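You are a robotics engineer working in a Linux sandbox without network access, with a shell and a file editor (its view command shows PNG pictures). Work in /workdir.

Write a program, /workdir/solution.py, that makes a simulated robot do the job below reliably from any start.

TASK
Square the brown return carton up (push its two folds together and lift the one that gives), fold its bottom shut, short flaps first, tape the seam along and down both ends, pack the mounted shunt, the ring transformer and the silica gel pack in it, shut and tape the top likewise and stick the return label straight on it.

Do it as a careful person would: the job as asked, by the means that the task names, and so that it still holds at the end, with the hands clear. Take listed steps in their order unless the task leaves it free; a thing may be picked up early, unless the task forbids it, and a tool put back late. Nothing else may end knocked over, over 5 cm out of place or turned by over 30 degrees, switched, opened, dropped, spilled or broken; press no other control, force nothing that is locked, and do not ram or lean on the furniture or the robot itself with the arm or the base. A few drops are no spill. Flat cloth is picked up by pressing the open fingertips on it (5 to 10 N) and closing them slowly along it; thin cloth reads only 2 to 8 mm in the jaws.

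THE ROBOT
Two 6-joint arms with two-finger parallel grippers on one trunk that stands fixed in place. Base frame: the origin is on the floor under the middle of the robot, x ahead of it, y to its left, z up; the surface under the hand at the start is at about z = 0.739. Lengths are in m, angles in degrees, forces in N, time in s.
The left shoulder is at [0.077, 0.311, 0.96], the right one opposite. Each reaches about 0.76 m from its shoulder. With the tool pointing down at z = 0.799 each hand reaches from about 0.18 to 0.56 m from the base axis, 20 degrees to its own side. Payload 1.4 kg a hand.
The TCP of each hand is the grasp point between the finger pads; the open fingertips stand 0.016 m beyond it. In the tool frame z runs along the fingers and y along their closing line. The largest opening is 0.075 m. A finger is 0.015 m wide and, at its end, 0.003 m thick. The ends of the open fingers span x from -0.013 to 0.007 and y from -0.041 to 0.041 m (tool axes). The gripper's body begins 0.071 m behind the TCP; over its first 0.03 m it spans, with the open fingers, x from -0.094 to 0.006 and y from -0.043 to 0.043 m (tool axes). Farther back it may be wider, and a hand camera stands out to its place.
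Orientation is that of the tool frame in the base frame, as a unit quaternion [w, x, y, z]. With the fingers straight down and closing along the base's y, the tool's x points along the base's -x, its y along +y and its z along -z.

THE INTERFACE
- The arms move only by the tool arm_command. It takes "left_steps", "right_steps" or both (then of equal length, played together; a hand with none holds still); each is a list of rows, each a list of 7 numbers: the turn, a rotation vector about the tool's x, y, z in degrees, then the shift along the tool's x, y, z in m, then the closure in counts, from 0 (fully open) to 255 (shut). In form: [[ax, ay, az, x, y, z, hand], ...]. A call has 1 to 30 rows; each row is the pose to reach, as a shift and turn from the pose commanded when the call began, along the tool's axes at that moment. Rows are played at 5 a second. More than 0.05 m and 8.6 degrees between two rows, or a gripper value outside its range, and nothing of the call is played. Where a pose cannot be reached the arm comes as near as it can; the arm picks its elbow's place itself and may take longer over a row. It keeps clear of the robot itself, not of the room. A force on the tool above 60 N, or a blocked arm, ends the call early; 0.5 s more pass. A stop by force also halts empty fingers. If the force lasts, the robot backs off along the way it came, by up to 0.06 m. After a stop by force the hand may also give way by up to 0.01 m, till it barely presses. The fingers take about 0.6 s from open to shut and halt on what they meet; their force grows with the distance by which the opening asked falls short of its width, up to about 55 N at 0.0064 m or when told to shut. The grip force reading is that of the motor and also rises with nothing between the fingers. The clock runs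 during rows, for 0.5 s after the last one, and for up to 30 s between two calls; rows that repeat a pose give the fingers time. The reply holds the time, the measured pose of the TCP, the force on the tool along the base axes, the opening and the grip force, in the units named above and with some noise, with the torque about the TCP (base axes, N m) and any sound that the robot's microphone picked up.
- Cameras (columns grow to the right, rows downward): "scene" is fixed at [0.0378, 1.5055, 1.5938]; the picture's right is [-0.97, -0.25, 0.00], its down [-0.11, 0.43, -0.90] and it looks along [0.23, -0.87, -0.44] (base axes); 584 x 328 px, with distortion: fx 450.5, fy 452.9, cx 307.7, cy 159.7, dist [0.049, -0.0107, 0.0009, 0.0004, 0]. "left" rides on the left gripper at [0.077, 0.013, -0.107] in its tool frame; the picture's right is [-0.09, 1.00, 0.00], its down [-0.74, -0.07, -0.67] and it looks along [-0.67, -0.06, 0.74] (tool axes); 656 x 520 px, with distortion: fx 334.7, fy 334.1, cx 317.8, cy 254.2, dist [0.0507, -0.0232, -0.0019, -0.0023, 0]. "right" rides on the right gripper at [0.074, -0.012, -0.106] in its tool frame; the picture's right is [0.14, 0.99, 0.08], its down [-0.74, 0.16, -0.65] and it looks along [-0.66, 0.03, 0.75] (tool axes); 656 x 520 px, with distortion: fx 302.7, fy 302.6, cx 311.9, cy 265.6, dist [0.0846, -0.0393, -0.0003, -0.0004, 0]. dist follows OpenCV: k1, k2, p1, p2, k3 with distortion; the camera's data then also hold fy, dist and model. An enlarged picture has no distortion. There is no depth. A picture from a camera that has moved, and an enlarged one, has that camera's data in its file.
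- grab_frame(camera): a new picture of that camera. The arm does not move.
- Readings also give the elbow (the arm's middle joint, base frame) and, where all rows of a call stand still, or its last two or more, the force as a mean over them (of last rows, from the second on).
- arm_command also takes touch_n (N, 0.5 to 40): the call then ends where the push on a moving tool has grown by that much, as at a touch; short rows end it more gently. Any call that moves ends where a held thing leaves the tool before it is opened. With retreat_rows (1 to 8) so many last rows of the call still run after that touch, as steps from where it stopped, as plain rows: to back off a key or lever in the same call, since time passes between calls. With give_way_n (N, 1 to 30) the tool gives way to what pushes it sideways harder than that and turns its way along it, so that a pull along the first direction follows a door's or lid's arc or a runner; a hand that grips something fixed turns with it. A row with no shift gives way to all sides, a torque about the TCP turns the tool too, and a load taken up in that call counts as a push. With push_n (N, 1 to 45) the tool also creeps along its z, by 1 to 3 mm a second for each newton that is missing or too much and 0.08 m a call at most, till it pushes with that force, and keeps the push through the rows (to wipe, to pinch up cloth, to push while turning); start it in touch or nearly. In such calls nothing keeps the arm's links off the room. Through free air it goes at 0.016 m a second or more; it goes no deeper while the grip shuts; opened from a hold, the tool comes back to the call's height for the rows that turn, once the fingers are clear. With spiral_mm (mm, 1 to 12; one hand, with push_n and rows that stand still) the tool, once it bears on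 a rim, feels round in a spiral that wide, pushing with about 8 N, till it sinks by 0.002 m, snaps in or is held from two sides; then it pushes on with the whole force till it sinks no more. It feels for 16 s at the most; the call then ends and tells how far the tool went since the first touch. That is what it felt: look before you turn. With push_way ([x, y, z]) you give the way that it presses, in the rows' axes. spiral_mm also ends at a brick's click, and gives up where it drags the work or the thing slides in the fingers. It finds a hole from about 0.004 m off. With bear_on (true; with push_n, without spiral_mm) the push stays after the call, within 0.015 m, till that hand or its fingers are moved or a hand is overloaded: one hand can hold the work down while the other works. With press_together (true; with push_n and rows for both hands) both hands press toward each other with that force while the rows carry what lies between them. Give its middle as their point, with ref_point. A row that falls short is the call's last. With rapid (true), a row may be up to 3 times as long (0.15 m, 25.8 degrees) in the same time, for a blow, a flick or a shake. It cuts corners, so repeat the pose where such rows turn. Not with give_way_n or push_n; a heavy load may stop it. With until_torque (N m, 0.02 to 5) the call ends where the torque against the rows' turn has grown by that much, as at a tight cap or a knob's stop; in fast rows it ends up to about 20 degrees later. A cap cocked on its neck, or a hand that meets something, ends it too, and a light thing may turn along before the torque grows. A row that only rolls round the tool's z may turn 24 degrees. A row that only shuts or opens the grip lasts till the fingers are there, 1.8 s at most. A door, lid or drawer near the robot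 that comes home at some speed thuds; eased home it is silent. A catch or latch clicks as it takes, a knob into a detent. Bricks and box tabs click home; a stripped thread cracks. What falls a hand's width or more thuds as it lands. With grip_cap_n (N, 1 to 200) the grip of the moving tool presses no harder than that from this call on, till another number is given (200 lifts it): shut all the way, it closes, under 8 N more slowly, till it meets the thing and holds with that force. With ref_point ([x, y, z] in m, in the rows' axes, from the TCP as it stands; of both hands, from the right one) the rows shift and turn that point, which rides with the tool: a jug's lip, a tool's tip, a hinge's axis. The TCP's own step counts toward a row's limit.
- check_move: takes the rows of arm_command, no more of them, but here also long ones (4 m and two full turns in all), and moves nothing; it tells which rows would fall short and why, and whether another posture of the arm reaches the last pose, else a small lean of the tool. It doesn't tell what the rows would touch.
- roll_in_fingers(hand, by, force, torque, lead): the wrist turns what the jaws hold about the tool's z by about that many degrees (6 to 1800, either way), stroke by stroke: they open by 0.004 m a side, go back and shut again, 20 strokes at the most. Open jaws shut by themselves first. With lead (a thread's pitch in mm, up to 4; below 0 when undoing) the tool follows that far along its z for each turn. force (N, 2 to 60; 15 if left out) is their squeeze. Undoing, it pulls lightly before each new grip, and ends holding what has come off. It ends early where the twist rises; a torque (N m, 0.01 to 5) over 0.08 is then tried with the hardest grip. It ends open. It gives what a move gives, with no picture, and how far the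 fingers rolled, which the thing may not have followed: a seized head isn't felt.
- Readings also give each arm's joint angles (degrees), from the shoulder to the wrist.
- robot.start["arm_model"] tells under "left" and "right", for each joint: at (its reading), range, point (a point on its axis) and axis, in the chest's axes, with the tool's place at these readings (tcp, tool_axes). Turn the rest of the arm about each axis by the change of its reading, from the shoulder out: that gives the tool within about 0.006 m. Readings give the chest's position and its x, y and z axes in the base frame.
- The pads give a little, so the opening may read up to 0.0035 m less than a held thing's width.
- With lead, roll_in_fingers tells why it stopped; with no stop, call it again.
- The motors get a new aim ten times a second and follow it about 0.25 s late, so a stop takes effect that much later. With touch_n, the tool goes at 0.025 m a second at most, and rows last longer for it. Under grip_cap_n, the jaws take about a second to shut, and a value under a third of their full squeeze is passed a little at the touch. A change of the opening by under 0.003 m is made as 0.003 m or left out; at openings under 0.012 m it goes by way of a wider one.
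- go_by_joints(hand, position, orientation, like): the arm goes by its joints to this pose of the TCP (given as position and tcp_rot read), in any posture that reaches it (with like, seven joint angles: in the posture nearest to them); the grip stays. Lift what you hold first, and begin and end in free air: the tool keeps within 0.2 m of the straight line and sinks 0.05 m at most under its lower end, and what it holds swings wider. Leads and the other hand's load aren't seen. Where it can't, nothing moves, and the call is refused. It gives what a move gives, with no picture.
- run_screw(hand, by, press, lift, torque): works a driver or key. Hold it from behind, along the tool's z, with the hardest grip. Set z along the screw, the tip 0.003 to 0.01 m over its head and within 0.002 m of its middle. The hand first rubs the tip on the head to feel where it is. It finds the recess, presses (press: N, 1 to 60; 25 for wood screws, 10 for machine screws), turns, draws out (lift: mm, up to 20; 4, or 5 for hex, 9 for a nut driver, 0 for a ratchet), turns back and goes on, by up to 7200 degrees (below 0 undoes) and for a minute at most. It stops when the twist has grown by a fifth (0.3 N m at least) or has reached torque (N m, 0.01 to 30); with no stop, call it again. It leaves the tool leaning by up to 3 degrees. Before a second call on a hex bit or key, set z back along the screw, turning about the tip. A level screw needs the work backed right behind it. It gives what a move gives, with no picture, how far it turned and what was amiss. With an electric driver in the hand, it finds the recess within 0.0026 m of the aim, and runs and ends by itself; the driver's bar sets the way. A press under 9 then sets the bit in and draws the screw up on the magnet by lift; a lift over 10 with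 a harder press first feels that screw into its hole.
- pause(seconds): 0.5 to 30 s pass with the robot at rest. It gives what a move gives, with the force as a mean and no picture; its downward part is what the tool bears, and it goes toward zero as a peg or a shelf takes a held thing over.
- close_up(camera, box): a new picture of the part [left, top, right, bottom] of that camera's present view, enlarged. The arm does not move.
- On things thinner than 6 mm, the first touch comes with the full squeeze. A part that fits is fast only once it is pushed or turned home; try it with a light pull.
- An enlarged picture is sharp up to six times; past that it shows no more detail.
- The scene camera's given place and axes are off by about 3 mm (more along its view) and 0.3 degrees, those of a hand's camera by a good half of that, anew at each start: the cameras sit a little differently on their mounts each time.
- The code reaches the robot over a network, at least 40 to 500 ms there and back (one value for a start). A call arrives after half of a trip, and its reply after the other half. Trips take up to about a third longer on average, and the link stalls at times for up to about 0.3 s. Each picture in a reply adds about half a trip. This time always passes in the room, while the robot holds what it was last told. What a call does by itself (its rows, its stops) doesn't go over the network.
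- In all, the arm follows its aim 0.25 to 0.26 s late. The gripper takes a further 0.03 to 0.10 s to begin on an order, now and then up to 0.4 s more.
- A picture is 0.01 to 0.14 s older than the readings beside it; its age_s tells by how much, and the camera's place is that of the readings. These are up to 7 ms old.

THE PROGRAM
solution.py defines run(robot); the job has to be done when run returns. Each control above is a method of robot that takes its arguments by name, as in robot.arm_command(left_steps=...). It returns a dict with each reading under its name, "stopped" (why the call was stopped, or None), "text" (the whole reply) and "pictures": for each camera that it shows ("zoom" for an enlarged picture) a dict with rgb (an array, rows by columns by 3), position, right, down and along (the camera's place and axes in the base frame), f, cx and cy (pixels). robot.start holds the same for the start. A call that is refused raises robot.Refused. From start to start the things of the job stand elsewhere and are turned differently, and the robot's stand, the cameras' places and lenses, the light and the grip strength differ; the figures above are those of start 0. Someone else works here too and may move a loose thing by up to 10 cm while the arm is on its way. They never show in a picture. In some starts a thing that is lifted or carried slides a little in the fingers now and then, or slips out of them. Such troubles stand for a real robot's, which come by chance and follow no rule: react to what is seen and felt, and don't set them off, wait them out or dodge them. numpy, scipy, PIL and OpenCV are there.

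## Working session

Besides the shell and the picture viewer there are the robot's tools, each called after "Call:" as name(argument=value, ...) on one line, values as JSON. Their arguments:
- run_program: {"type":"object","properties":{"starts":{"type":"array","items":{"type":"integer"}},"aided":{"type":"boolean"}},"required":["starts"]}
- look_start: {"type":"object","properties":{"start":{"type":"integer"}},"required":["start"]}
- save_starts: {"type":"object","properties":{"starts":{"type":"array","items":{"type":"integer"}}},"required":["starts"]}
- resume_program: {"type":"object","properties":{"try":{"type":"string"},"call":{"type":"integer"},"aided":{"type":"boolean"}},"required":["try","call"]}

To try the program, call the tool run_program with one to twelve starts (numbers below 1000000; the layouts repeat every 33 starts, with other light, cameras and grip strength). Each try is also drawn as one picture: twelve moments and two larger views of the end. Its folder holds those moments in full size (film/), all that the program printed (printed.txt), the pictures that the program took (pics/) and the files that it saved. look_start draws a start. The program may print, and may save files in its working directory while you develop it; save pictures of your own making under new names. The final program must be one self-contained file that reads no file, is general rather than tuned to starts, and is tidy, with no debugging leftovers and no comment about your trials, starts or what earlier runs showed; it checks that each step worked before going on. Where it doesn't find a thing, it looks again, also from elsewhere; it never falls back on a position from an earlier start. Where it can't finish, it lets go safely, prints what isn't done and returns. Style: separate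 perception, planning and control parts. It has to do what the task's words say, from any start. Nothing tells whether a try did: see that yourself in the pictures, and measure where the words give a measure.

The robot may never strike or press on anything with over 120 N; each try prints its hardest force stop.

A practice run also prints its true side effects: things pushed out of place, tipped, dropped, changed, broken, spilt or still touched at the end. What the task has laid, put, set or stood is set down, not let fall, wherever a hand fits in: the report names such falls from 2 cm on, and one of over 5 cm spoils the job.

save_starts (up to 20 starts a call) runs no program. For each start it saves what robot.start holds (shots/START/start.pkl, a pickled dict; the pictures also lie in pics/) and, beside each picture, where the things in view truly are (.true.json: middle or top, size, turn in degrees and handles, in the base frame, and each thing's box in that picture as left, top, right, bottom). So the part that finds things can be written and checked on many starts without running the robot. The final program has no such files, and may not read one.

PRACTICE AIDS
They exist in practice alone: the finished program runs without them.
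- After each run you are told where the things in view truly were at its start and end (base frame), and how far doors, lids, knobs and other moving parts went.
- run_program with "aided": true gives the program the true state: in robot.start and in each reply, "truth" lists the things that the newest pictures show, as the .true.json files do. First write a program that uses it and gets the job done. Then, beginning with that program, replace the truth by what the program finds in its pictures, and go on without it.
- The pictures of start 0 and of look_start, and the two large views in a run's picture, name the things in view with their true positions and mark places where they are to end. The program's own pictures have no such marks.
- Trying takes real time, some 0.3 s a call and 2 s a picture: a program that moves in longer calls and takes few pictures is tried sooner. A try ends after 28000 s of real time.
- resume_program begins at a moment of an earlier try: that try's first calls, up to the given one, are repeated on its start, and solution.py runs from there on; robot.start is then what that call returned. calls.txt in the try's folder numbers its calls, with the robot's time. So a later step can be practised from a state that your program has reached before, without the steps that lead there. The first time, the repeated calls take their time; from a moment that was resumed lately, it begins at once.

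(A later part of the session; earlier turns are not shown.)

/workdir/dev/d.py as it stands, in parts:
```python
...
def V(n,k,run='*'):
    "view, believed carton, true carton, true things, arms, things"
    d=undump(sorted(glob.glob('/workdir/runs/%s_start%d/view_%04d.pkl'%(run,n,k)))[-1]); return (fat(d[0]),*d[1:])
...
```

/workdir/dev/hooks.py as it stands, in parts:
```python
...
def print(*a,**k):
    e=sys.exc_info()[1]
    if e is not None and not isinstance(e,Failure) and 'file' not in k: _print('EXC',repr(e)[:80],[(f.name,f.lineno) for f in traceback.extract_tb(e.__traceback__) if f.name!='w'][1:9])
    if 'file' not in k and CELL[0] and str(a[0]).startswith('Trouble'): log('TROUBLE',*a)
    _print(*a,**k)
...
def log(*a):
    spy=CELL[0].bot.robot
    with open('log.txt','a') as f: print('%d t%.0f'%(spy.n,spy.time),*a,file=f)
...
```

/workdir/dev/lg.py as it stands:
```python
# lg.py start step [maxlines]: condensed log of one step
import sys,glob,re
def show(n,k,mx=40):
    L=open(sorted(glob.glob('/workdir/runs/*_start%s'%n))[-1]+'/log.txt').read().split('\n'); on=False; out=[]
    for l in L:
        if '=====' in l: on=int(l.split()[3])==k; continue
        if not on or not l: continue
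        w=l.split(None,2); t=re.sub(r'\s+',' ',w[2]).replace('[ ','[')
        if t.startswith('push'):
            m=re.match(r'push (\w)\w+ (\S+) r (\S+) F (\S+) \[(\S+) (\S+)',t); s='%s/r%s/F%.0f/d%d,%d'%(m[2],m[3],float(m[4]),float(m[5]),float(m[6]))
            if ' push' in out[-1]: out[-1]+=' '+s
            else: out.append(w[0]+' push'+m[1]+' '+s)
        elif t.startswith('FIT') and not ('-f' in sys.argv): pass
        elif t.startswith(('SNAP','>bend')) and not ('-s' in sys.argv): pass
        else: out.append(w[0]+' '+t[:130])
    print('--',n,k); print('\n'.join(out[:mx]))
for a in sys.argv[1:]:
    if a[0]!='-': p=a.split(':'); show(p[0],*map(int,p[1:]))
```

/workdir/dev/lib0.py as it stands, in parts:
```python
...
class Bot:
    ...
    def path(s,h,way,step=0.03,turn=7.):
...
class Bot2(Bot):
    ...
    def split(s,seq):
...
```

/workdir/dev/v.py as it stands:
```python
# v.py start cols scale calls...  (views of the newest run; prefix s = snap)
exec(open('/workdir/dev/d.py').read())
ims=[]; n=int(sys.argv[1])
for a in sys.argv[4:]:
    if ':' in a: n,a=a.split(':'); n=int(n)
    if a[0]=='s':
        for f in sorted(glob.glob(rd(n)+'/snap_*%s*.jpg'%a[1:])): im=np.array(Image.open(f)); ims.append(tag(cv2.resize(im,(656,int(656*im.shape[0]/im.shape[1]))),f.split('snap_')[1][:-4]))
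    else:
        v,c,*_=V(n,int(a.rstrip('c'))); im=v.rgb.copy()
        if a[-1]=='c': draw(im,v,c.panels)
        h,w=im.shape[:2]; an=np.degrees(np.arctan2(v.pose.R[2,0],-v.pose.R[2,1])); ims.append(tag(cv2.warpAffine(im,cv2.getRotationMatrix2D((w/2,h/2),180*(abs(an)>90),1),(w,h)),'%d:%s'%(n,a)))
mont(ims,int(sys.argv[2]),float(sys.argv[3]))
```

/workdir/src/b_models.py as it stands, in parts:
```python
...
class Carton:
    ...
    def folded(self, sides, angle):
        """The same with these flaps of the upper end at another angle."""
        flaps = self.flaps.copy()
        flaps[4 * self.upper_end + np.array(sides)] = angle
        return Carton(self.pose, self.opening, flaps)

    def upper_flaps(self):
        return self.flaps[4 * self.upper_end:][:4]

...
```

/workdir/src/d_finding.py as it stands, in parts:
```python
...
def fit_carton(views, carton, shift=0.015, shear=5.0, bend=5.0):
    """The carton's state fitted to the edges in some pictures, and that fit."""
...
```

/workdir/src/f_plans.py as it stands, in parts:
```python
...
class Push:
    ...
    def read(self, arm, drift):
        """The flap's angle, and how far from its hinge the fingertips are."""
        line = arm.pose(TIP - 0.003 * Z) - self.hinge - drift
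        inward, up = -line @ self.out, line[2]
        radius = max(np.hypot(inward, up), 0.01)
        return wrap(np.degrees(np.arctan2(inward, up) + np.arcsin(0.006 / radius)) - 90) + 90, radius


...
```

View /workdir/dev/m.png

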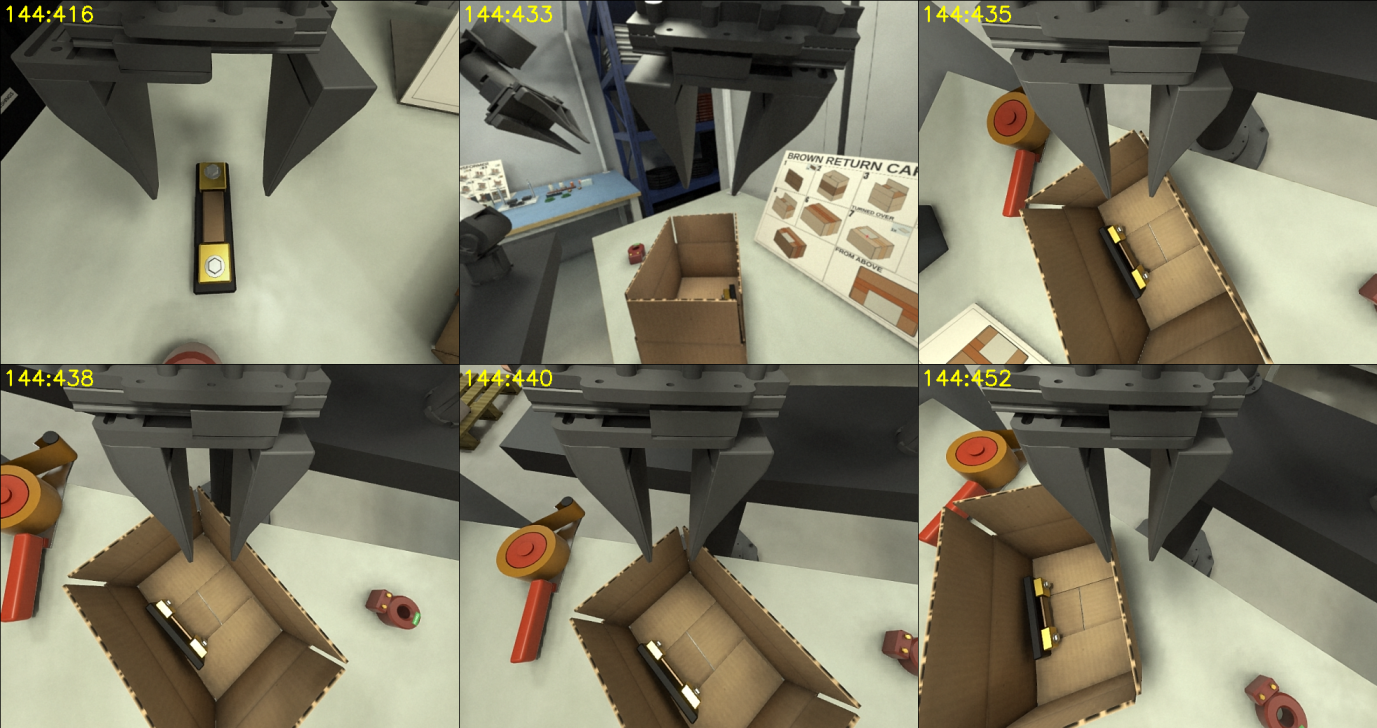

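```bash
cd /workdir && sed -n 1,150p src/f_plans.py; grep -h "HELD" runs/071_*/log.txt runs/068_*/log.txt -H | sed 's/runs.//; s/.log.txt//; s/HELD cut tape gun//' | tr -s ' ' | tr '\n' ';'
```

```text
# ======================================================================== planning: the moves of the job

DOWN = frame(-Z, x=-X)
ACROSS, ASLANT, PACKING = -90.0, -28.0, -126.0
SHIFTS = {ACROSS: np.zeros(3), ASLANT: np.array([0.03, -0.04, 0]), PACKING: np.array([-0.005, 0.03, 0])}
LABEL_LANE = Boxes.between([-.06, -.2, -.075], [.06, 0, 0])


def tips(points, R, sink=0.003):
    """Tool poses whose fingertips reach a little beyond these points."""
    return Pose(points, R) * Pose(sink * Z - TIP)


def best_of(plans, what):
    """Of several (options, ...) the one with the best way."""
    plan = max(plans, key=lambda p: p[0].score[0])
    if plan[0].margins[0, 0] < -3:
        raise Failure('no arm can ' + what)
    return plan


def best_pair(options, enough=0.03):
    """For each hand the rank of the way that goes best with the other hand's."""
    _, right, left = options['right'].beside(options['left'], enough)
    return {'left': left, 'right': right}


class Grips:
    """The tool poses with which a thing can be taken. Askew jaws turn it as they close, to the pose `held`.

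    The first `square` grips are not askew; the others repeat these in the same order."""

    def __init__(self, thing):
        build = thing.build
        self.askew, lean, side, turn, shift = grid((0, -15, 15, -30, 30), range(-45, 31, 5), (0, 180), build.turns, build.shifts)
        spot = build.spot * thing.scale + vectors(shift, 0, 0.007 * np.abs(sind(lean)))
        self.held, self.taken = (tips(spot, rot(Z, side + turn + a) @ rot(Y, -lean) @ frame(-Z, x=X), 0) for a in (0, self.askew))
        self.opening, self.square = min(thing.width() + 0.035, FULL_OPENING), (self.askew == 0).sum()
        self.cost = np.abs(self.askew) / 20 + np.abs(lean) / 100 + np.abs(turn - turn.mean()) / 100 + 10 * np.abs(shift)
        self.possible = thing.width() / cosd(self.askew) + 0.03 * np.abs(sind(self.askew)) < self.opening - 0.008
        self.possible &= (self.askew == 0) | (len(build.turns) == 1)
        for poses, opening in ((self.taken, self.opening), (self.held, thing.width())):
            balls = gripper_balls(opening)
            self.possible &= (build.boxes[1:].distance(poses[:, None](balls[:, :3]) / thing.scale) - balls[:, 3]).min(1) > -0.003


def reach_options(cell, thing, poses, opening, cost=0.0):
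    """Ways straight down to tool poses at the table."""
    return Options(cell.bot[thing.hand], Pose.row([poses + 0.07 * Z, poses]), cell.room(thing.name, 'table'),
                   cell.table_box(), cost, opening, bare=0.03, keep=60, least=3)


def grip_scores(cell, thing, grips):
    """How good each grip is where the thing lies now."""
    scores = reach_options(cell, thing, thing.pose * grips.taken, grips.opening, grips.cost).scores
    return np.where(grips.possible & (scores + grips.cost > 2), scores, -np.inf)


def upright_scores(grips):
    return np.where(grips.possible & (grips.askew == 0) & (grips.held.R[:, 2, 2] < -0.9), 5 - grips.cost, -np.inf)


def work_zone(cell):
    """The room that the carton needs while it is stood up, turned and tipped."""
    return sum((Boxes(cell.spot + 0.02 * X, rot(Z, yaw), [.17, .075, .3]) for yaw in (0, 45, 90, 135)),
               Boxes(cell.spot + SHIFTS[ASLANT], rot(Z, ASLANT), [.19, .1, .3]))


def plan_parking(cell, thing, grips, now, wanted, zone):
    """A grip for now and a free place outside a zone from where one of the wanted grips can follow."""
    arm, balls = cell.bot[thing.hand], thing.balls()
    x, y, yaw = grid(np.arange(0.06, 0.46, 0.025), np.arange(-0.55, 0.54, 0.025), range(0, 360, 15))
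    places = cell.desk * Pose(vectors(x, y, LOOKS[thing.name].level), rot(Z, yaw))
    places = places[norm((places.p - arm_base(thing.hand))[:, :2]) < 0.62]
    centres = places[:, None](balls[:, :3])
    gap, spare = ((boxes.distance(centres) - balls[:, 3]).min(1) for boxes in (
        cell.room(thing.name, 'table') + zone, work_zone(cell) + LABEL_LANE.at(cell.things[LABEL].pose)))
    places, spare, gap = (a[gap > 0.008] for a in (places, spare, gap))
    if not len(gap) or not np.isfinite(wanted.max()):
        raise Failure('there is no free place for the ' + thing.name)

    def best_grips(scores):
        some = np.flatnonzero(np.isfinite(scores))
        some = some[np.argsort(-scores[some])]
        some = some[np.sort(np.unique(some % grips.square, return_index=True)[1])[:40]]
        margin = joint_margin(arm.model.joints(places[:, None] * grips.held[some] + 0.03 * Z))
        total = scores[some] + 2 * merit(margin, 25)
        return some[total.argmax(1)], total.max(1)

    (first, a), (second, b) = best_grips(now), best_grips(wanted)
    score = a + b + merit(gap, 0.04) + 2 * ramp(spare, -0.02, 0.01) - 2 * norm(places.p - thing.pose.p)
    few = np.argsort(-score)[:900]
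    score = score[few] + sum(reach_options(cell, thing, places[few] * grips.held[k[few]], grips.opening).scores
                             for k in (first, second))
    if not np.isfinite(score.max()):
        raise Failure('the %s cannot be set down within reach' % thing.name)
    return first[few[score.argmax()]], places[few[score.argmax()]]


def plan_putting(cell, thing):
    """A free place for a thing that is held."""
    grips = Grips(thing)
    same = np.where(norm(grips.held.p - thing.grip.p) + norm(grips.held.R - thing.grip.R).sum(1) < 1e-6, 0, -np.inf)
    return plan_parking(cell, thing, grips, same, same, work_zone(cell))[1]


def plan_return(cell, thing, grips):
    """How well each grip can lay a thing back about where it was found, and the place for each."""
    x, y, turn = grid((0, -.02, .02), (0, -.02, .02), (0, -18, 18))
    places = Pose(thing.home.p + vectors(x, y, 0), rot(Z, turn) @ thing.home.R)
    scores = np.array([grip_scores(cell, Thing(thing.name, place), grips)
                       - 100 * in_zone(Thing(thing.name, place), cell.room(thing.name, 'table')) for place in places])
    scores = np.where((grips.askew == 0) & (scores > -50), scores - (np.hypot(x, y) / 0.02 + np.abs(turn) / 18)[:, None], -np.inf)
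    if not np.isfinite(scores.max()):
        raise Failure('the place of the %s cannot be reached' % thing.name)
    return np.resize(scores.max(0)[:grips.square], len(grips.cost)), places[np.resize(scores.argmax(0)[:grips.square], len(grips.cost))]


def plan_retreat(cell, hand):
    """A pose a little way off from where a hand is, with as much room as can be had."""
    arm = cell.bot[hand]
    poses = arm.pose + 0.05 * unit(vectors(*grid((-1, 0, 1), (-1, 0, 1), (0.01, 1, 2))) - arm.pose.R[:, 2])
    q = arm.model.joints(poses)
    return poses[np.argmax(cell.space(hand).clearance(q) + np.minimum(joint_margin(q), 0))]


def plan_pull(cell, thing, force):
    """The upper finger's pad, which grips better than the table, draws a far thing nearer by its top.

    The lower finger stays in front of it. Gives the way and the fingers' opening."""
    box, balls, drop = thing.boxes(), thing.balls(), LOOKS[thing.name].top - 0.005
    veer, drift, lean, finger = grid(range(-30, 31, 10), (-30, 0, 30), range(35, 71, 5), (1, -1))
    facing = rot(Z, heading(box.C[0] - arm_base(thing.hand)) + veer)
    x, y, _ = np.moveaxis((thing.pose(balls[:, :3]) - box.C[0]) @ facing, 2, 0)
    spare = (balls[:, 3] + 0.005) ** 2 - y ** 2
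    front = np.where(spare > 0, x + 0.006 - np.sqrt(np.abs(spare)), 0).min(1)
    opening, shift = drop / sind(lean), -0.1 * (facing @ rot(Z, drift))[..., 0]
    pose = Pose(box.C[0] + (box.H[0, 2] - drop) * Z + front[:, None] * facing[..., 0],
                facing @ rot(Y, -lean) @ frame(-Z, y=X) @ rot(Z, 90 - 90 * finger)) * Pose(np.outer(finger * opening / 2, Y) - TIP)
    ways = Pose.row([pose + 0.015 * Z - 0.04 * pose.R[..., 2], pose + 0.003 * Z, pose + shift, pose + 1.2 * shift + 0.04 * Z])
    free = (cell.room(thing.name, 'table') + cell.off_table()).distance(box.C[0] + np.linspace(0.5 * shift, shift, 3)).min(0)
    cell.bot[thing.hand].carry(point=TIP)
    options = Options(cell.bot[thing.hand], ways, cell.room(thing.name, 'table'), cell.table_box(),
                      lean / 30 + np.abs(drift) / 60 - 2 * merit(free, 0.08), 0.03, np.outer([0, 1, 1, 0], -force * Z), bare=0.03)
    return best_of([(options,)], 'reach the ' + thing.name)[0].ways[0], opening[options.index[0]]


def squaring_margin(cell, carton):
    """Degrees and millimetres that the arms have to spare for squaring the carton where it lies."""
    stop, lifter = plan_squaring(carton)
071_start139:363 t793 [ 8. -3. 2.];071_start139:725 t1561 [ 0. -2. 1.];071_start142:341 t755 [ 6. -6. 5.];071_start142:507 t1114 [ 7. -6. 4.];071_start142:887 t1914 [ 6. -5. 4.];071_start144:341 t823 [ 2. -6. 5.];071_start144:943 t2253 [ 5. -5. 4.];071_start145:370 t819 [ 1. -5. 6.];071_start145:759 t1642 [ 3. -5. 5.];071_start146:451 t998 [ 6. -3. 1.];071_start146:813 t1772 [ 3. -2. -2.];071_start146:885 t1920 [ 3. -3. -2.];071_start148:389 t980 [ 4. -5. 4.];071_start148:766 t1900 [ 4. -4. 5.];071_start149:333 t766 [-0. -0. 5.];071_start149:726 t1635 [1. 1. 5.];071_start150:368 t838 [ 1. -3. 4.];071_start150:440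 t1000 [ 3. -4. 0.];071_start150:783 t1725 [-0. -3. 5.];071_start151:355 t841 [-1. 0. 1.];071_start151:727 t1690 [-1. 1. 4.];071_start152:625 t1287 [ 1. -5. -1.];071_start152:971 t2010 [ 3. -5. -1.];068_start67:452 t1100 HELD hold tape gun [-2. -1. -6.];068_start67:496 t1199 [ 1. -3. -2.];068_start67:535 t1288 HELD hold tape gun [-3. -1. -2.];068_start67:579 t1391 [ 1. -3. 1.];068_start67:908 t2194 HELD hold tape gun [-3. -1. -1.];068_start67:947 t2287 [ 1. -3. 3.];068_start69:340 t795 HELD hold tape gun [ 0. -4. -0.];068_start69:381 t886 [ 3. -5. 6.];068_start69:698 t1597 HELD hold tape gun [-3. -2. -2.];068_start69:739 t1685 [ 4. -5. 6.];068_start70:392 t877 HELD hold tape gun [-3. 1. -1.];068_start70:434 t966 [-1. 1. 4.];068_start70:792 t1741 HELD hold tape gun [-2. 2. -1.];068_start70:831 t1827 [1. 0. 4.];068_start71:315 t700 HELD hold tape gun [ 0. -3. -0.];068_start71:359 t788 [ 3. -5. 5.];068_start71:398 t861 HELD hold tape gun [-0. -4. -4.];068_start71:448 t956 [ 4. -6. 2.];068_start71:942 t1982 HELD hold tape gun [ 2. -4. -5.];068_start71:985 t2068 [ 6. -5. 0.];068_start74:515 t1244 HELD hold tape gun [-2. 2. 1.];068_start74:556 t1339 [ 1. -4. 1.];068_start74:885 t2113 HELD hold tape gun [-2. 2. -0.];068_start74:936 t2227 [ 2. -3. 2.];068_start74:976 t2314 HELD hold tape gun [-1. 1. -1.];068_start74:1024 t2423 [ 1. -2. -1.];068_start74:1064 t2508 HELD hold tape gun [0. 1. 0.];068_start74:1107 t2606 [ 2. -2. -0.];068_start75:302 t655 HELD hold tape gun [-3. 1. -2.];068_start75:342 t734 [ 3. -3. 6.];068_start75:725 t1493 HELD hold tape gun [-3. 2. -1.];068_start75:726 t1493 HELD hold silica gel pack [-181. 143. -6.];068_start75:760 t1567 [ 2. -2. 6.];068_start75:761 t1567 HELD cut silica gel pack [-224. 135. 127.];068_start77:290 t728 HELD hold tape gun [-2. -0. -2.];068_start77:333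 t821 [ 1. -5. 6.];068_start77:714 t1719 HELD hold tape gun [-5. -0. -3.];068_start77:756 t1813 [ 1. -4. 4.];068_start87:367 t806 HELD hold tape gun [-1. -1. -1.];068_start87:407 t885 [ 3. -5. 6.];068_start87:731 t1542 HELD hold tape gun [-4. 0. -3.];068_start87:732 t1542 HELD hold ring transformer [ 33. -53. -85.];068_start87:773 t1622 [ 2. -4. 5.];068_start87:774 t1622 HELD cut ring transformer [ -17. -102. -26.];068_start90:418 t1083 HELD hold tape gun [-1. -3. -0.];068_start90:463 t1187 [ 3. -4. 5.];068_start90:894 t2255 HELD hold tape gun [-0. -1. 0.];068_start90:933 t2350 [ 3. -3. 4.];068_start92:347 t826 HELD hold tape gun [-1. 1. -1.];068_start92:390 t920 [ 3. -4. 3.];068_start92:756 t1769 HELD hold tape gun [-1. -2. -1.];068_start92:794 t1855 [ 5. -4. 4.];068_start94:446 t1054 HELD hold tape gun [ 0. -0. 0.];068_start94:493 t1152 [ 4. -2. 5.];068_start94:838 t1923 HELD hold tape gun [-2. -0. -2.];068_start94:877 t2009 [ 2. -3. 4.];
```

```bash
cd /workdir && python3 dev/lg.py 142:4:140 -f | grep -v "roll\|rip" | sed -n 14,75p | cut -c1-170; ls runs/071_start142 | grep "view_0[23][09][0-9]\|view_03[4-9]\|snap" | tr '\n' ' '
```

```text
345 >set_down tape gun
353 FIT [351, 353] 0.58/447 ERR [1 -1 -1] r [0. 0. -0.3] op 0.5 fl [-3 -4 -4 -3 -2 0 0 0]
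353 FIT [351, 353] 0.58/447 ERR [1 -1 -1] r [0. 0. -0.3] op 0.5 fl [-3 -4 -4 -3 -2 0 0 0]
353 FIT [351, 353] 0.59/435 ERR [-1 0 -1] r [0. 0. -0.4] op 2.0 fl [-52 -11 -34 -11 -2 0 0 0]
353 FIT [351, 353] 0.56/462 ERR [-1 0 -1] r [0. 0. -0.4] op 1.6 fl [-52 -16 -36 -15 -2 0 0 0]
353 CARTON [0.463 -0.05 0.87 ] yaw -28 up 0 op 89 fl [38 78 54 75 0 0 0 0]
353 TAPED 1.0
353 TAPED 1.0
353 TAPED None
355 TAPED 1.0
355 TROUBLE Trouble while trying to tape the bottom: the tape does not cover the seam.
355 >let_go
360 FIT [358, 360] 0.54/423 ERR [2 1 -1] r [-0. 0. -0.2] op 0.9 fl [-46 -11 -16 -10 -2 0 0 0]
360 FIT [358, 360] 0.54/423 ERR [2 1 -1] r [-0. 0. -0.2] op 0.9 fl [-46 -11 -16 -10 -2 0 0 0]
360 FIT [358, 360] 0.49/454 ERR [11 -4 -1] r [-0. 0. -0.5] op -7.1 fl [-49 -21 -38 -5 -2 0 0 0]
360 FIT [358, 360] 0.56/390 ERR [3 0 -1] r [-0. 0. -0.1] op 0.4 fl [-47 -17 -36 -12 -2 0 0 0]
360 FIT [358, 360] 0.47/433 ERR [-7 7 -1] r [-0. 0. 0.2] op 9.4 fl [-47 -9 -27 -5 -2 0 0 0]
360 FIT [358, 360] 0.20/416 ERR [31 -14 -1] r [-0. 0. 29.7] op 42.0 fl [-50 -15 -35 -10 -2 0 0 0]
360 FIT [358, 360] 0.57/414 ERR [3 0 -1] r [-0. 0. -0.1] op 0.4 fl [-53 -21 -43 -19 -2 0 0 0]
360 CARTON [0.466 -0.05 0.87 ] yaw -28 up 0 op 88 fl [38 72 48 72 0 0 0 0]
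360 >pick tape gun
363 GLANCE tape gun [363] [0.315 -0.286] 153 m 0.79 v 0.81 s 1.00 ERR [-5. -2.] 0.6
365 GRIP right 0.0218
367 NOTE the right upper arm leant on something, up to 7 N 
368 >hold_shut
368 PLAN hold the flaps down [29. 115. inf] []
371 FIT [371] 0.24/212 ERR [4 0 -1] r [0. 0. 0.1] op 3.1 fl [-53 -19 -43 -16 -2 0 0 0]
371 FAIL approach the carton has moved
371 FAIL hold_shut the carton has moved
371 FAIL hold_shut the carton has moved
371 TROUBLE Trouble while trying to tape the bottom: the carton has moved.
371 >let_go
374 PARK tape gun [0.313 -0.287] 154
374 >put tape gun
375 >set_down tape gun
383 FIT [381, 383] 0.58/418 ERR [3 1 -1] r [0. 0. -0.2] op 0.5 fl [-46 -23 -42 -22 -2 0 0 0]
383 FIT [381, 383] 0.58/418 ERR [3 1 -1] r [0. 0. -0.2] op 0.5 fl [-46 -23 -42 -22 -2 0 0 0]
383 FIT [381, 383] 0.43/403 ERR [-14 11 -1] r [0. 0. -0.2] op -9.3 fl [-46 -23 -39 -18 -2 0 0 0]
383 FIT [381, 383] 0.61/425 ERR [2 1 -1] r [0. 0. -0.1] op 0.2 fl [-47 -21 -43 -15 -2 0 0 0]
383 FIT [381, 383] 0.55/425 ERR [-2 4 -1] r [0. 0. 0.4] op 5.7 fl [-46 -21 -38 -14 -2 0 0 0]
383 FIT [381, 383] 0.55/428 ERR [-4 5 -1] r [0. 0. 0.5] op 7.2 fl [-47 -16 -38 -14 -2 0 0 0]
383 FIT [381, 383] 0.61/415 ERR [2 1 -1] r [0. 0. -0.2] op 0.4 fl [-45 -14 -42 -17 -2 0 0 0]
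383 CARTON [0.466 -0.049 0.87 ] yaw -28 up 0 op 88 fl [45 79 48 73 0 0 0 0]
383 >pick tape gun
387 GLANCE tape gun [387] [0.314 -0.288] 153 m 0.82 v 0.82 s 1.00 ERR [-5. -3.] -0.2
389 GRIP right 0.0218
391 NOTE the right upper arm leant on something, up to 7 N 
392 >hold_shut
392 PLAN hold the flaps down [30. 115. inf] []
395 FIT [395] 0.28/199 ERR [4 0 -1] r [0. 0. 0.3] op 2.6 fl [-44 -18 -42 -17 -2 0 0 0]
395 FAIL approach the carton has moved
395 FAIL hold_shut the carton has moved
395 FAIL hold_shut the carton has moved
395 TROUBLE Trouble while trying to tape the bottom: the carton has moved.
395 >let_go
399 PARK tape gun [0.313 -0.287] 154
399 >put tape gun
400 >set_down tape gun
408 FIT [406, 408] 0.58/447 ERR [2 0 -1] r [-0. 0. -0.] op 0.9 fl [-39 -16 -39 -12 -2 0 0 0]
408 FIT [406, 408] 0.58/447 ERR [2 0 -1] r [-0. 0. -0.] op 0.9 fl [-39 -16 -39 -12 -2 0 0 0]
408 FIT [406, 408] 0.53/488 ERR [6 -3 -1] r [-0. 0. -0.2] op -3.5 fl [-40 -12 -39 -7 -2 0 0 0]
408 FIT [406, 408] 0.57/487 ERR [2 0 -1] r [-0. 0. 0.1] op 0.6 fl [-36 -17 -39 -11 -2 0 0 0]
snap_0337_down_the_wall.jpg snap_0503_down_the_wall.jpg snap_0637_pull.jpg snap_0883_down_the_wall.jpg view_0202.pkl view_0298.pkl view_0302.pkl view_0341.pkl view_0351.pkl view_0353.pkl view_0355.pkl view_0358.pkl view_0360.pkl view_0363.pkl view_0371.pkl view_0381.pkl view_0383.pkl view_0387.pkl view_0395.pkl 
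```

```bash
cd /workdir && sed -n '/^def visible_rims/,/^class Calibration/p' src/c_vision.py; python3 dev/v.py 142 3 0.7 351c 353c 355 358c 360c 371c
```

```text
def visible_rims(view, panels, spacing=7):
    """Visible points on the rims of the panels' broad faces.

    Gives each point's panel, its place on that, its pixel, the outward normal and what lies beyond it."""
    index, local, along, inward = [], [], [], []
    for b, (c, R, h) in enumerate(zip(panels.C, panels.R, panels.H)):
        to_camera = view.pose.p - c
        for axis, s in itertools.product((0, 1), (-1, 1)):
            n = int(np.clip(2 * h[axis] * view.f[0] / norm(to_camera) / spacing, 3, 30))
            place = np.zeros((n, 3))
            place[:, axis] = (np.arange(n) + 0.5) / n * 1.9 - 0.95
            place[:, 1 - axis], place[:, 2] = s, np.sign(to_camera @ R[:, 2])
            index += [b] * n
            local.append(place)
            along += [R[:, axis]] * n
            inward += [-s * R[:, 1 - axis]] * n
    index, local = np.array(index), np.vstack(local)
    points = panels.points(index, local)
    pixels = view.project(points)
    normal = unit(view.project(points + 1e-3 * np.array(along)) - pixels) @ [[0, 1], [-1, 0]]
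    normal *= -np.sign(((view.project(points + 1e-3 * np.array(inward)) - pixels) * normal).sum(1))[:, None]
    keep = view.sees(points)
    index, local, pixels, normal, points = (a[keep] for a in (index, local, pixels, normal, points))
    if not keep.any():
        return index, local, pixels, normal, index
    t_in, panel, axis_in, face_in = panels.cast(view.pose.p, view.rays(pixels - 2 * normal))
    t_out, _, axis_out, face_out = panels.cast(view.pose.p, view.rays(pixels + 1.2 * normal))
    flush = (axis_out == 2) & ((face_in * face_out).sum(1) > 0.94) & (np.abs(t_out - view.depth(points)) < 0.008)
    keep = np.isfinite(t_in) & (panel == index) & (axis_in == 2) & ~flush
    beyond = np.where(np.isinf(t_out), AGAINST_ROOM, np.where(axis_out != 2, AGAINST_CUT, AGAINST_CARD))
    return tuple(a[keep] for a in (index, local, pixels, normal, beyond))


def rim_scores(view, pixels, normal, beyond, reach):
    """How much the picture looks like the expected rim, for each point and each offset along its normal."""
    steps = np.arange(-reach - 3, reach + 4.0)
    sideways = np.array([-2, 0, 2.0])[:, None, None] * (normal @ [[0, 1], [-1, 0]])[:, None, None]
    grid = pixels[:, None, None] + steps[:, None] * normal[:, None, None] + sideways
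    colour, card = view.sample(view.colour, grid).mean(1), view.sample(view.card, grid).mean(1)
    free = view.sample(view.free, grid).min(1) > 0
    change = colour[:, 4:-2] - colour[:, 2:-4]
    light, hue = change[..., 0], np.maximum(-change[..., 1] - change[..., 2], 0)
    strength = np.choose(beyond[:, None], [np.hypot(1.5 * hue, 0.5 * light) * (1 - 0.8 * card[:, 6:]),
                                           np.maximum(-light, 0) + 0.7 * hue, 1.5 * np.abs(light)])
    score = np.minimum(card[:, 1:-5], card[:, :-6]) * strength / (strength + 0.12)
    return np.where(free[:, :-6] & free[:, 6:], score, 0.15)


def best_offsets(slopes, scores, start, rng):
    """The step, in spreads, that brings the most points onto their rims: a narrowing random search."""
    size, reach = slopes.shape[1], scores.shape[1] // 2
    steps, rows = np.arange(-reach, reach + 1.0), np.arange(len(slopes))
    cov = np.linalg.inv(np.eye(size) + slopes.T @ slopes / len(slopes) / (0.5 * reach) ** 2)
    best = mean = np.zeros(size)
    for k in range(14):
        blur = np.exp(-0.5 * ((steps[:, None] - steps) / max(0.8, 0.22 * reach * 0.78 ** k)) ** 2)
        smooth = np.pad(scores ** 2 @ (blur / blur.sum(0) ** 0.7), ((0, 0), (1, 1)))
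        tries = np.vstack([best, mean, rng.multivariate_normal(mean, cov, 400, method='cholesky')])
        offsets = np.clip(np.rint(tries @ slopes.T + reach + 1), 0, 2 * reach + 2).astype(int)
        top = tries[np.argsort(0.5 * ((tries + start) ** 2).sum(1) - smooth[rows, offsets].sum(1))[:40]]
        best, mean, cov = top[0], top[:20].mean(0), 0.6 * np.cov(top.T).reshape(size, size) + 0.35 * cov
    return best


class Fit:
    """Parameters that bring a model's rims onto the edges in some pictures.

    model(x) gives the panels for each view. `share` is the part of the `count` rim points that found an edge."""

    def __init__(self, views, model, spread, reaches=(30, 10, 4), seed=0):
        spread, rng = np.asarray(spread, float), np.random.default_rng(seed)
        size = len(spread)
        self.x, self.cov, self.share, self.count = np.zeros(size), np.diag(spread ** 2), 0.0, 0
        for stage, reach in enumerate(reaches + (3,)):
            panels, nudged = model(self.x), [model(self.x + 0.01 * spread * e) for e in np.eye(size)]
            slopes, scores = [], []
            for k, view in enumerate(views):
                index, local, pixels, normal, beyond = visible_rims(view, panels[k])
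                if len(index):
                    moved = np.array([view.project(m[k].points(index, local)) for m in nudged])
                    slopes.append(100 * ((moved - pixels) * normal).sum(2).T)
                    scores.append(rim_scores(view, pixels, normal, beyond, reach))
            if not slopes:
                self.share, self.count = 0.0, 0
                return
            slopes, scores, start = np.vstack(slopes), np.vstack(scores), self.x / spread
            step = best_offsets(slopes, scores, start, rng) if stage < len(reaches) else np.zeros(size)
            steps = np.arange(-reach, reach + 1.0)
            for _ in range(5):
                near = scores ** 3 * np.exp(-0.5 * ((steps - (slopes @ step)[:, None]) / 1.5) ** 2)
                total = near.sum(1)
                target, weight = near @ steps / (total + 1e-9), 0.5 * total / (total + 0.1)
                information = slopes.T @ (slopes * weight[:, None]) + np.eye(size)
                step = np.linalg.solve(information, slopes.T @ (weight * target) - start)
            self.x = self.x + step * spread
            self.cov = np.linalg.inv(information) * np.outer(spread, spread)
            self.share, self.count = float((weight > 0.25).mean()), len(slopes)


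def nudge(x, about):
    """The motion by x[:3] with a turn of x[3:6] degrees about a point."""
    return Pose(np.zeros(3)).turned(turn_matrix(x[3:6]), about) + x[:3]


class Calibration:
```

View /workdir/dev/m.png

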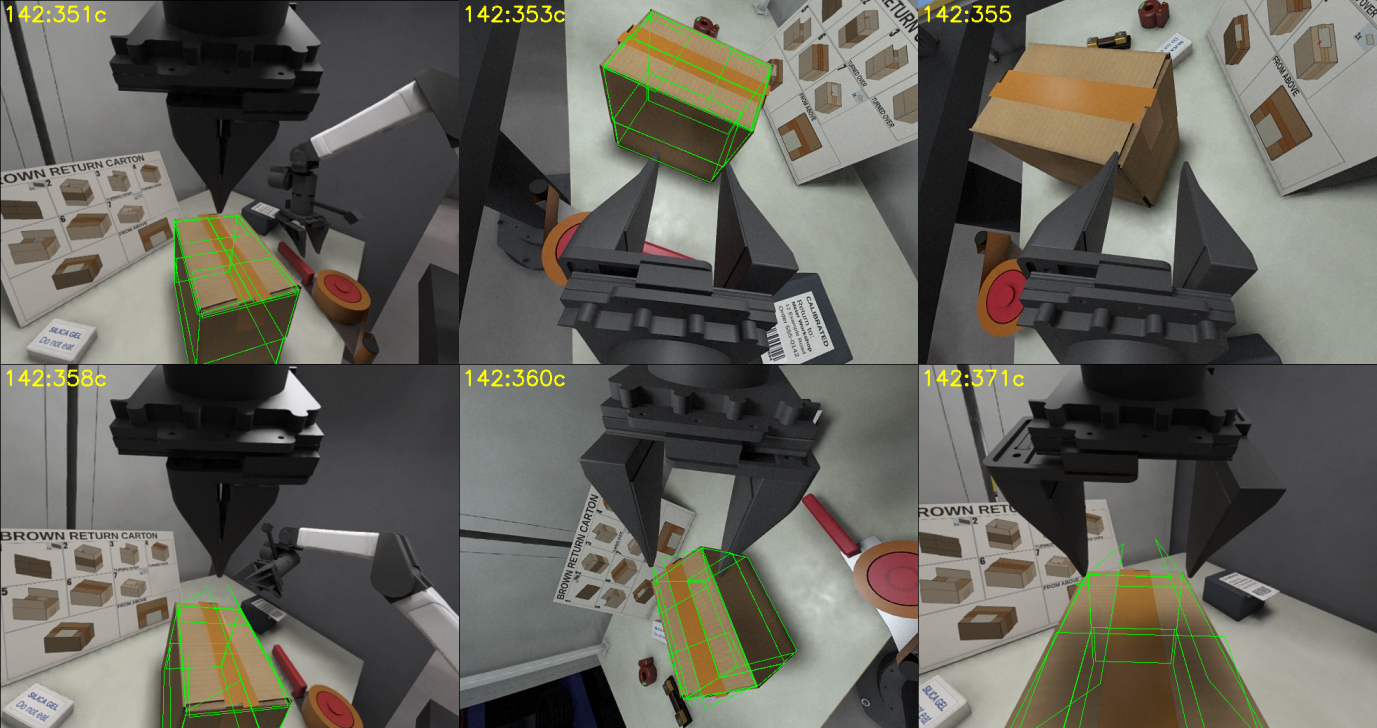

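```bash
cd /workdir && nproc && cat > dev/tshut.py <<'EOF'
import sys; sys.path.insert(0,'/workdir/dev')
exec(open('/workdir/dev/d.py').read())
import re
out={'shut':[],'open':[]}
for d in sorted(glob.glob('/workdir/runs/%s_start*'%sys.argv[1])):
    n=int(d.split('start')[1]); run=d.split('/')[-1][:3]
    pairs=sorted({tuple(map(int,m)) for m in re.findall(r'FIT \[(\d+), (\d+)\]',open(d+'/log.txt').read())}); seen=set()
    for a,b in pairs:
        va,c,t,*_=V(n,a,run)
        if t is None or t.upper_end is None: continue
        lo=t.upper_flaps()[::2].min()
        if lo<40: continue
        kind='shut' if lo>80 else 'open'
        if (kind,t.upper_end) in seen: continue
        seen.add((kind,t.upper_end))
        views=[va,V(n,b,run)[0]]
        cs_,s=fit_carton(views,t.folded(range(4),90)); co,o=fit_carton(views,t.folded([0,2],52))
        out[kind].append((round(s.share-o.share,2),round(s.share,2),n,a,round(co.upper_flaps()[::2].min())))
for k,v in out.items(): print(k,len(v),sorted(v)[:8],sorted(v)[-8:])
EOF
export OMP_NUM_THREADS=1 OPENBLAS_NUM_THREADS=1; python3 dev/tshut.py 071 & python3 dev/tshut.py 068; wait
```

```text
2
shut 20 [(0.02, 0.53, 146, 461, 38), (0.02, 0.55, 146, 823, 50), (0.02, 0.58, 139, 373, 52), (0.03, 0.59, 142, 351, 39), (0.04, 0.62, 150, 378, 50), (0.05, 0.55, 151, 365, 55), (0.05, 0.59, 149, 343, 54), (0.06, 0.58, 145, 380, 44)] [(0.07, 0.63, 150, 793, 55), (0.07, 0.64, 142, 897, 52), (0.08, 0.6, 148, 776, 54), (0.08, 0.64, 145, 769, 50), (0.09, 0.61, 149, 736, 49), (0.11, 0.61, 144, 351, 48), (0.13, 0.61, 152, 635, 44), (0.17, 0.65, 152, 981, 47)]
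open 20 [(-0.31, 0.56, 139, 668, 52), (-0.26, 0.53, 146, 759, 51), (-0.26, 0.57, 139, 304, 51), (-0.24, 0.6, 150, 725, 49), (-0.22, 0.59, 152, 564, 52), (-0.17, 0.64, 146, 390, 52), (-0.17, 0.7, 142, 832, 54), (-0.17, 0.7, 144, 885, 51)] [(-0.14, 0.65, 142, 282, 55), (-0.14, 0.65, 148, 331, 54), (-0.14, 0.67, 145, 295, 54), (-0.14, 0.74, 152, 911, 53), (-0.12, 0.67, 150, 298, 52), (-0.12, 0.76, 151, 669, 53), (-0.1, 0.77, 148, 711, 53), (-0.09, 0.69, 151, 282, 53)]
shut 22 [(-0.01, 0.55, 69, 392, 54), (0.0, 0.67, 71, 996, 48), (0.01, 0.63, 75, 353, 49), (0.03, 0.55, 90, 474, 59), (0.03, 0.58, 87, 418, 50), (0.03, 0.59, 75, 772, 57), (0.04, 0.67, 71, 370, 51), (0.05, 0.55, 94, 504, 38)] [(0.07, 0.63, 67, 958, 49), (0.08, 0.6, 77, 344, 50), (0.08, 0.6, 87, 785, 53), (0.09, 0.66, 70, 842, 51), (0.09, 0.66, 90, 944, 47), (0.13, 0.65, 77, 767, 36), (0.13, 0.68, 67, 507, 52), (0.18, 0.64, 74, 947, 46)]
open 22 [(-0.35, 0.52, 87, 338, 49), (-0.34, 0.55, 87, 712, 47), (-0.33, 0.52, 67, 416, 50), (-0.31, 0.56, 77, 676, 47), (-0.29, 0.58, 94, 818, 47), (-0.28, 0.57, 69, 678, 49), (-0.27, 0.61, 92, 739, 50), (-0.26, 0.55, 71, 280, 51)] [(-0.19, 0.64, 67, 890, 51), (-0.18, 0.62, 74, 466, 52), (-0.18, 0.65, 75, 704, 52), (-0.16, 0.72, 71, 842, 44), (-0.14, 0.68, 69, 304, 53), (-0.08, 0.73, 94, 412, 54), (-0.07, 0.72, 75, 285, 54), (-0.07, 0.73, 77, 261, 54)]
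```

```bash
cd /workdir && for d in runs/071_start* runs/068_start*; do echo -n "${d#*start}: "; grep -h "PAIR plan_turn\|CARTON" $d/log.txt | grep -B1 "PAIR plan_turn" | sed -E 's/^[0-9]+ t[0-9]+ //; s/PAIR plan_turn//; s/CARTON \[ *([-0-9.]+) +([-0-9.]+).*yaw ([-0-9]+).*/(\1,\2,\3)/' | grep -v '^--' | tr -d '\n' | tr -s ' ' | sed 's/\. / /g; s/\.\]/]/g'; echo; done
```

```text
132: 
139: (0.43,0.027,55) [ 10 109 42] [ 25 117 20] gap 34(0.435,-0.001,89) [ 18 106 47] [ 13 137 44] gap 35(0.446,-0.019,120) [ 17 110 45] [ 11 133 44] gap 34
142: (0.436,0.025,53) [ 8 114 24] [ 34 117 33] gap 30(0.427,-0.001,89) [ 29 117 30] [ 17 136 44] gap 36(0.442,-0.019,121) [ 50 130 30] [ 15 131 44] gap 33
144: (0.422,0.029,55) [ 13 110 42] [26 98 20] gap 35(0.437,-0.001,89) [ 23 105 47] [ 16 125 44] gap 30(0.45,-0.021,120) [ 49 124 30] [ 14 125 44] gap 37
145: (0.426,0.029,54) [ 16 115 24] [ 33 115 33] gap 38(0.436,-0.001,89) [ 26 116 30] [ 16 133 45] gap 40(0.446,-0.02,120) [ 55 134 47] [ 10 120 44] gap 30
146: (0.436,0.02,-129) [ -4 114 44] [27 95 6] gap 5(0.427,0.033,-128) [ 9 110 42] [ 28 119 20] gap 28(0.432,-0.002,-91) [ 30 116 30] [ 13 134 44] gap 31(0.444,-0.019,-59) [ 50 130 30] [ 10 129 44] gap 34
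147: 
148: (0.424,0.031,55) [ 12 109 42] [ 27 123 19] gap 35(0.428,-0.006,89) [ 25 109 47] [ 14 138 44] gap 31(0.438,-0.023,120) [ 56 132 47] [ 12 134 44] gap 30
149: (0.426,0.029,55) [ 10 113 44] [ 24 109 19] gap 39(0.43,0.001,90) [ 28 121 30] [ 3 133 44] gap 29(0.436,-0.019,121) [ 48 130 30] [ 2 129 44] gap 34
150: (0.428,0.022,-128) [ 7 112 24] [28 84 20] gap 38(0.433,0.,-91) [ 29 113 30] [ 16 136 44] gap 38(0.446,-0.019,-60) [ 42 125 46] [ 14 130 44] gap 30
151: (0.426,0.027,55) [ 16 116 42] [ 26 114 33] gap 41(0.432,-0.001,90) [ 27 119 30] [ 4 134 45] gap 33(0.444,-0.018,121) [ 56 135 47] [ 4 122 44] gap 31
152: (0.43,0.032,-130) [ 8 110 42] [ 28 107 19] gap 32(0.426,-0.005,-90) [ 29 118 30] [ 12 138 44] gap 35(0.437,-0.02,-59) [ 50 130 30] [ 10 132 44] gap 33
67: (0.431,0.027,55) [ 10 111 44] [27 97 20] gap 37(0.435,-0.003,89) [ 18 108 47] [ 9 136 44] gap 33(0.446,-0.016,121) [ 18 112 45] [ 6 131 44] gap 33
69: (0.417,0.029,-127) [ 12 110 42] [ 30 116 33] gap 31(0.429,0.,-91) [ 22 110 47] [ 14 135 44] gap 35(0.442,-0.013,-59) [ 20 114 45] [ 11 132 44] gap 32
70: (0.423,0.035,52) [ 14 114 44] [ 27 117 33] gap 32(0.424,-0.004,90) [ 27 121 30] [ 7 131 44] gap 30(0.43,-0.02,121) [ 48 134 30] [ 6 131 44] gap 30
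71: (0.449,0.026,-128) [ 8 118 44] [ 28 112 19] gap 31(0.44,0.037,-129) [ 8 118 44] [ 28 112 19] gap 31(0.456,-0.005,-92) [ 18 103 30] [ 7 132 44] gap 38(0.467,-0.02,-60) [ 47 128 43] [ 6 124 41] gap 29
72: 
74: (0.419,0.033,57) [ 17 116 44] [ 23 103 33] gap 31(0.428,0.001,90) [ 29 121 30] [ 2 135 45] gap 30(0.441,-0.017,121) [ 48 135 30] [ 2 121 44] gap 40
75: (0.428,0.033,55) [ 10 111 44] [ 24 121 19] gap 32(0.459,-0.003,88) [ 18 111 44] [ 26 110 30] gap 44(0.433,-0.002,90) [ 24 113 47] [ 10 136 44] gap 36(0.444,-0.017,121) [ 19 114 45] [ 8 130 44] gap 32
77: (0.427,0.032,56) [ 9 109 42] [ 18 110 36] gap 33(0.434,-0.,89) [ 22 110 47] [ 11 136 44] gap 43(0.447,-0.016,120) [ 19 112 45] [ 8 131 44] gap 38
87: (0.425,0.029,-127) [ 6 110 44] [ 27 120 19] gap 30(0.434,0.003,-90) [ 17 107 47] [ 9 137 44] gap 41(0.447,-0.018,-59) [ 36 125 46] [ 7 133 44] gap 38
90: (0.426,0.033,54) [ 12 111 44] [26 87 19] gap 37(0.428,-0.004,90) [ 27 113 47] [ 11 135 44] gap 32(0.443,-0.018,121) [ 22 114 45] [ 9 132 44] gap 31
92: (0.425,0.031,-129) [ 10 110 42] [29 95 19] gap 38(0.432,0.,-91) [ 24 110 47] [ 15 135 44] gap 32(0.447,-0.021,-60) [ 41 126 46] [ 12 130 44] gap 36
94: (0.429,0.029,-129) [ 8 111 44] [27 83 20] gap 28(0.431,0.028,-129) [ 7 111 44] [27 83 20] gap 28(0.432,0.027,-129) [ 7 111 44] [27 84 20] gap 28(0.43,-0.002,-92) [ 22 106 47] [ 13 138 44] gap 40(0.445,-0.019,-60) [ 41 123 46] [ 10 133 44] gap 39
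```

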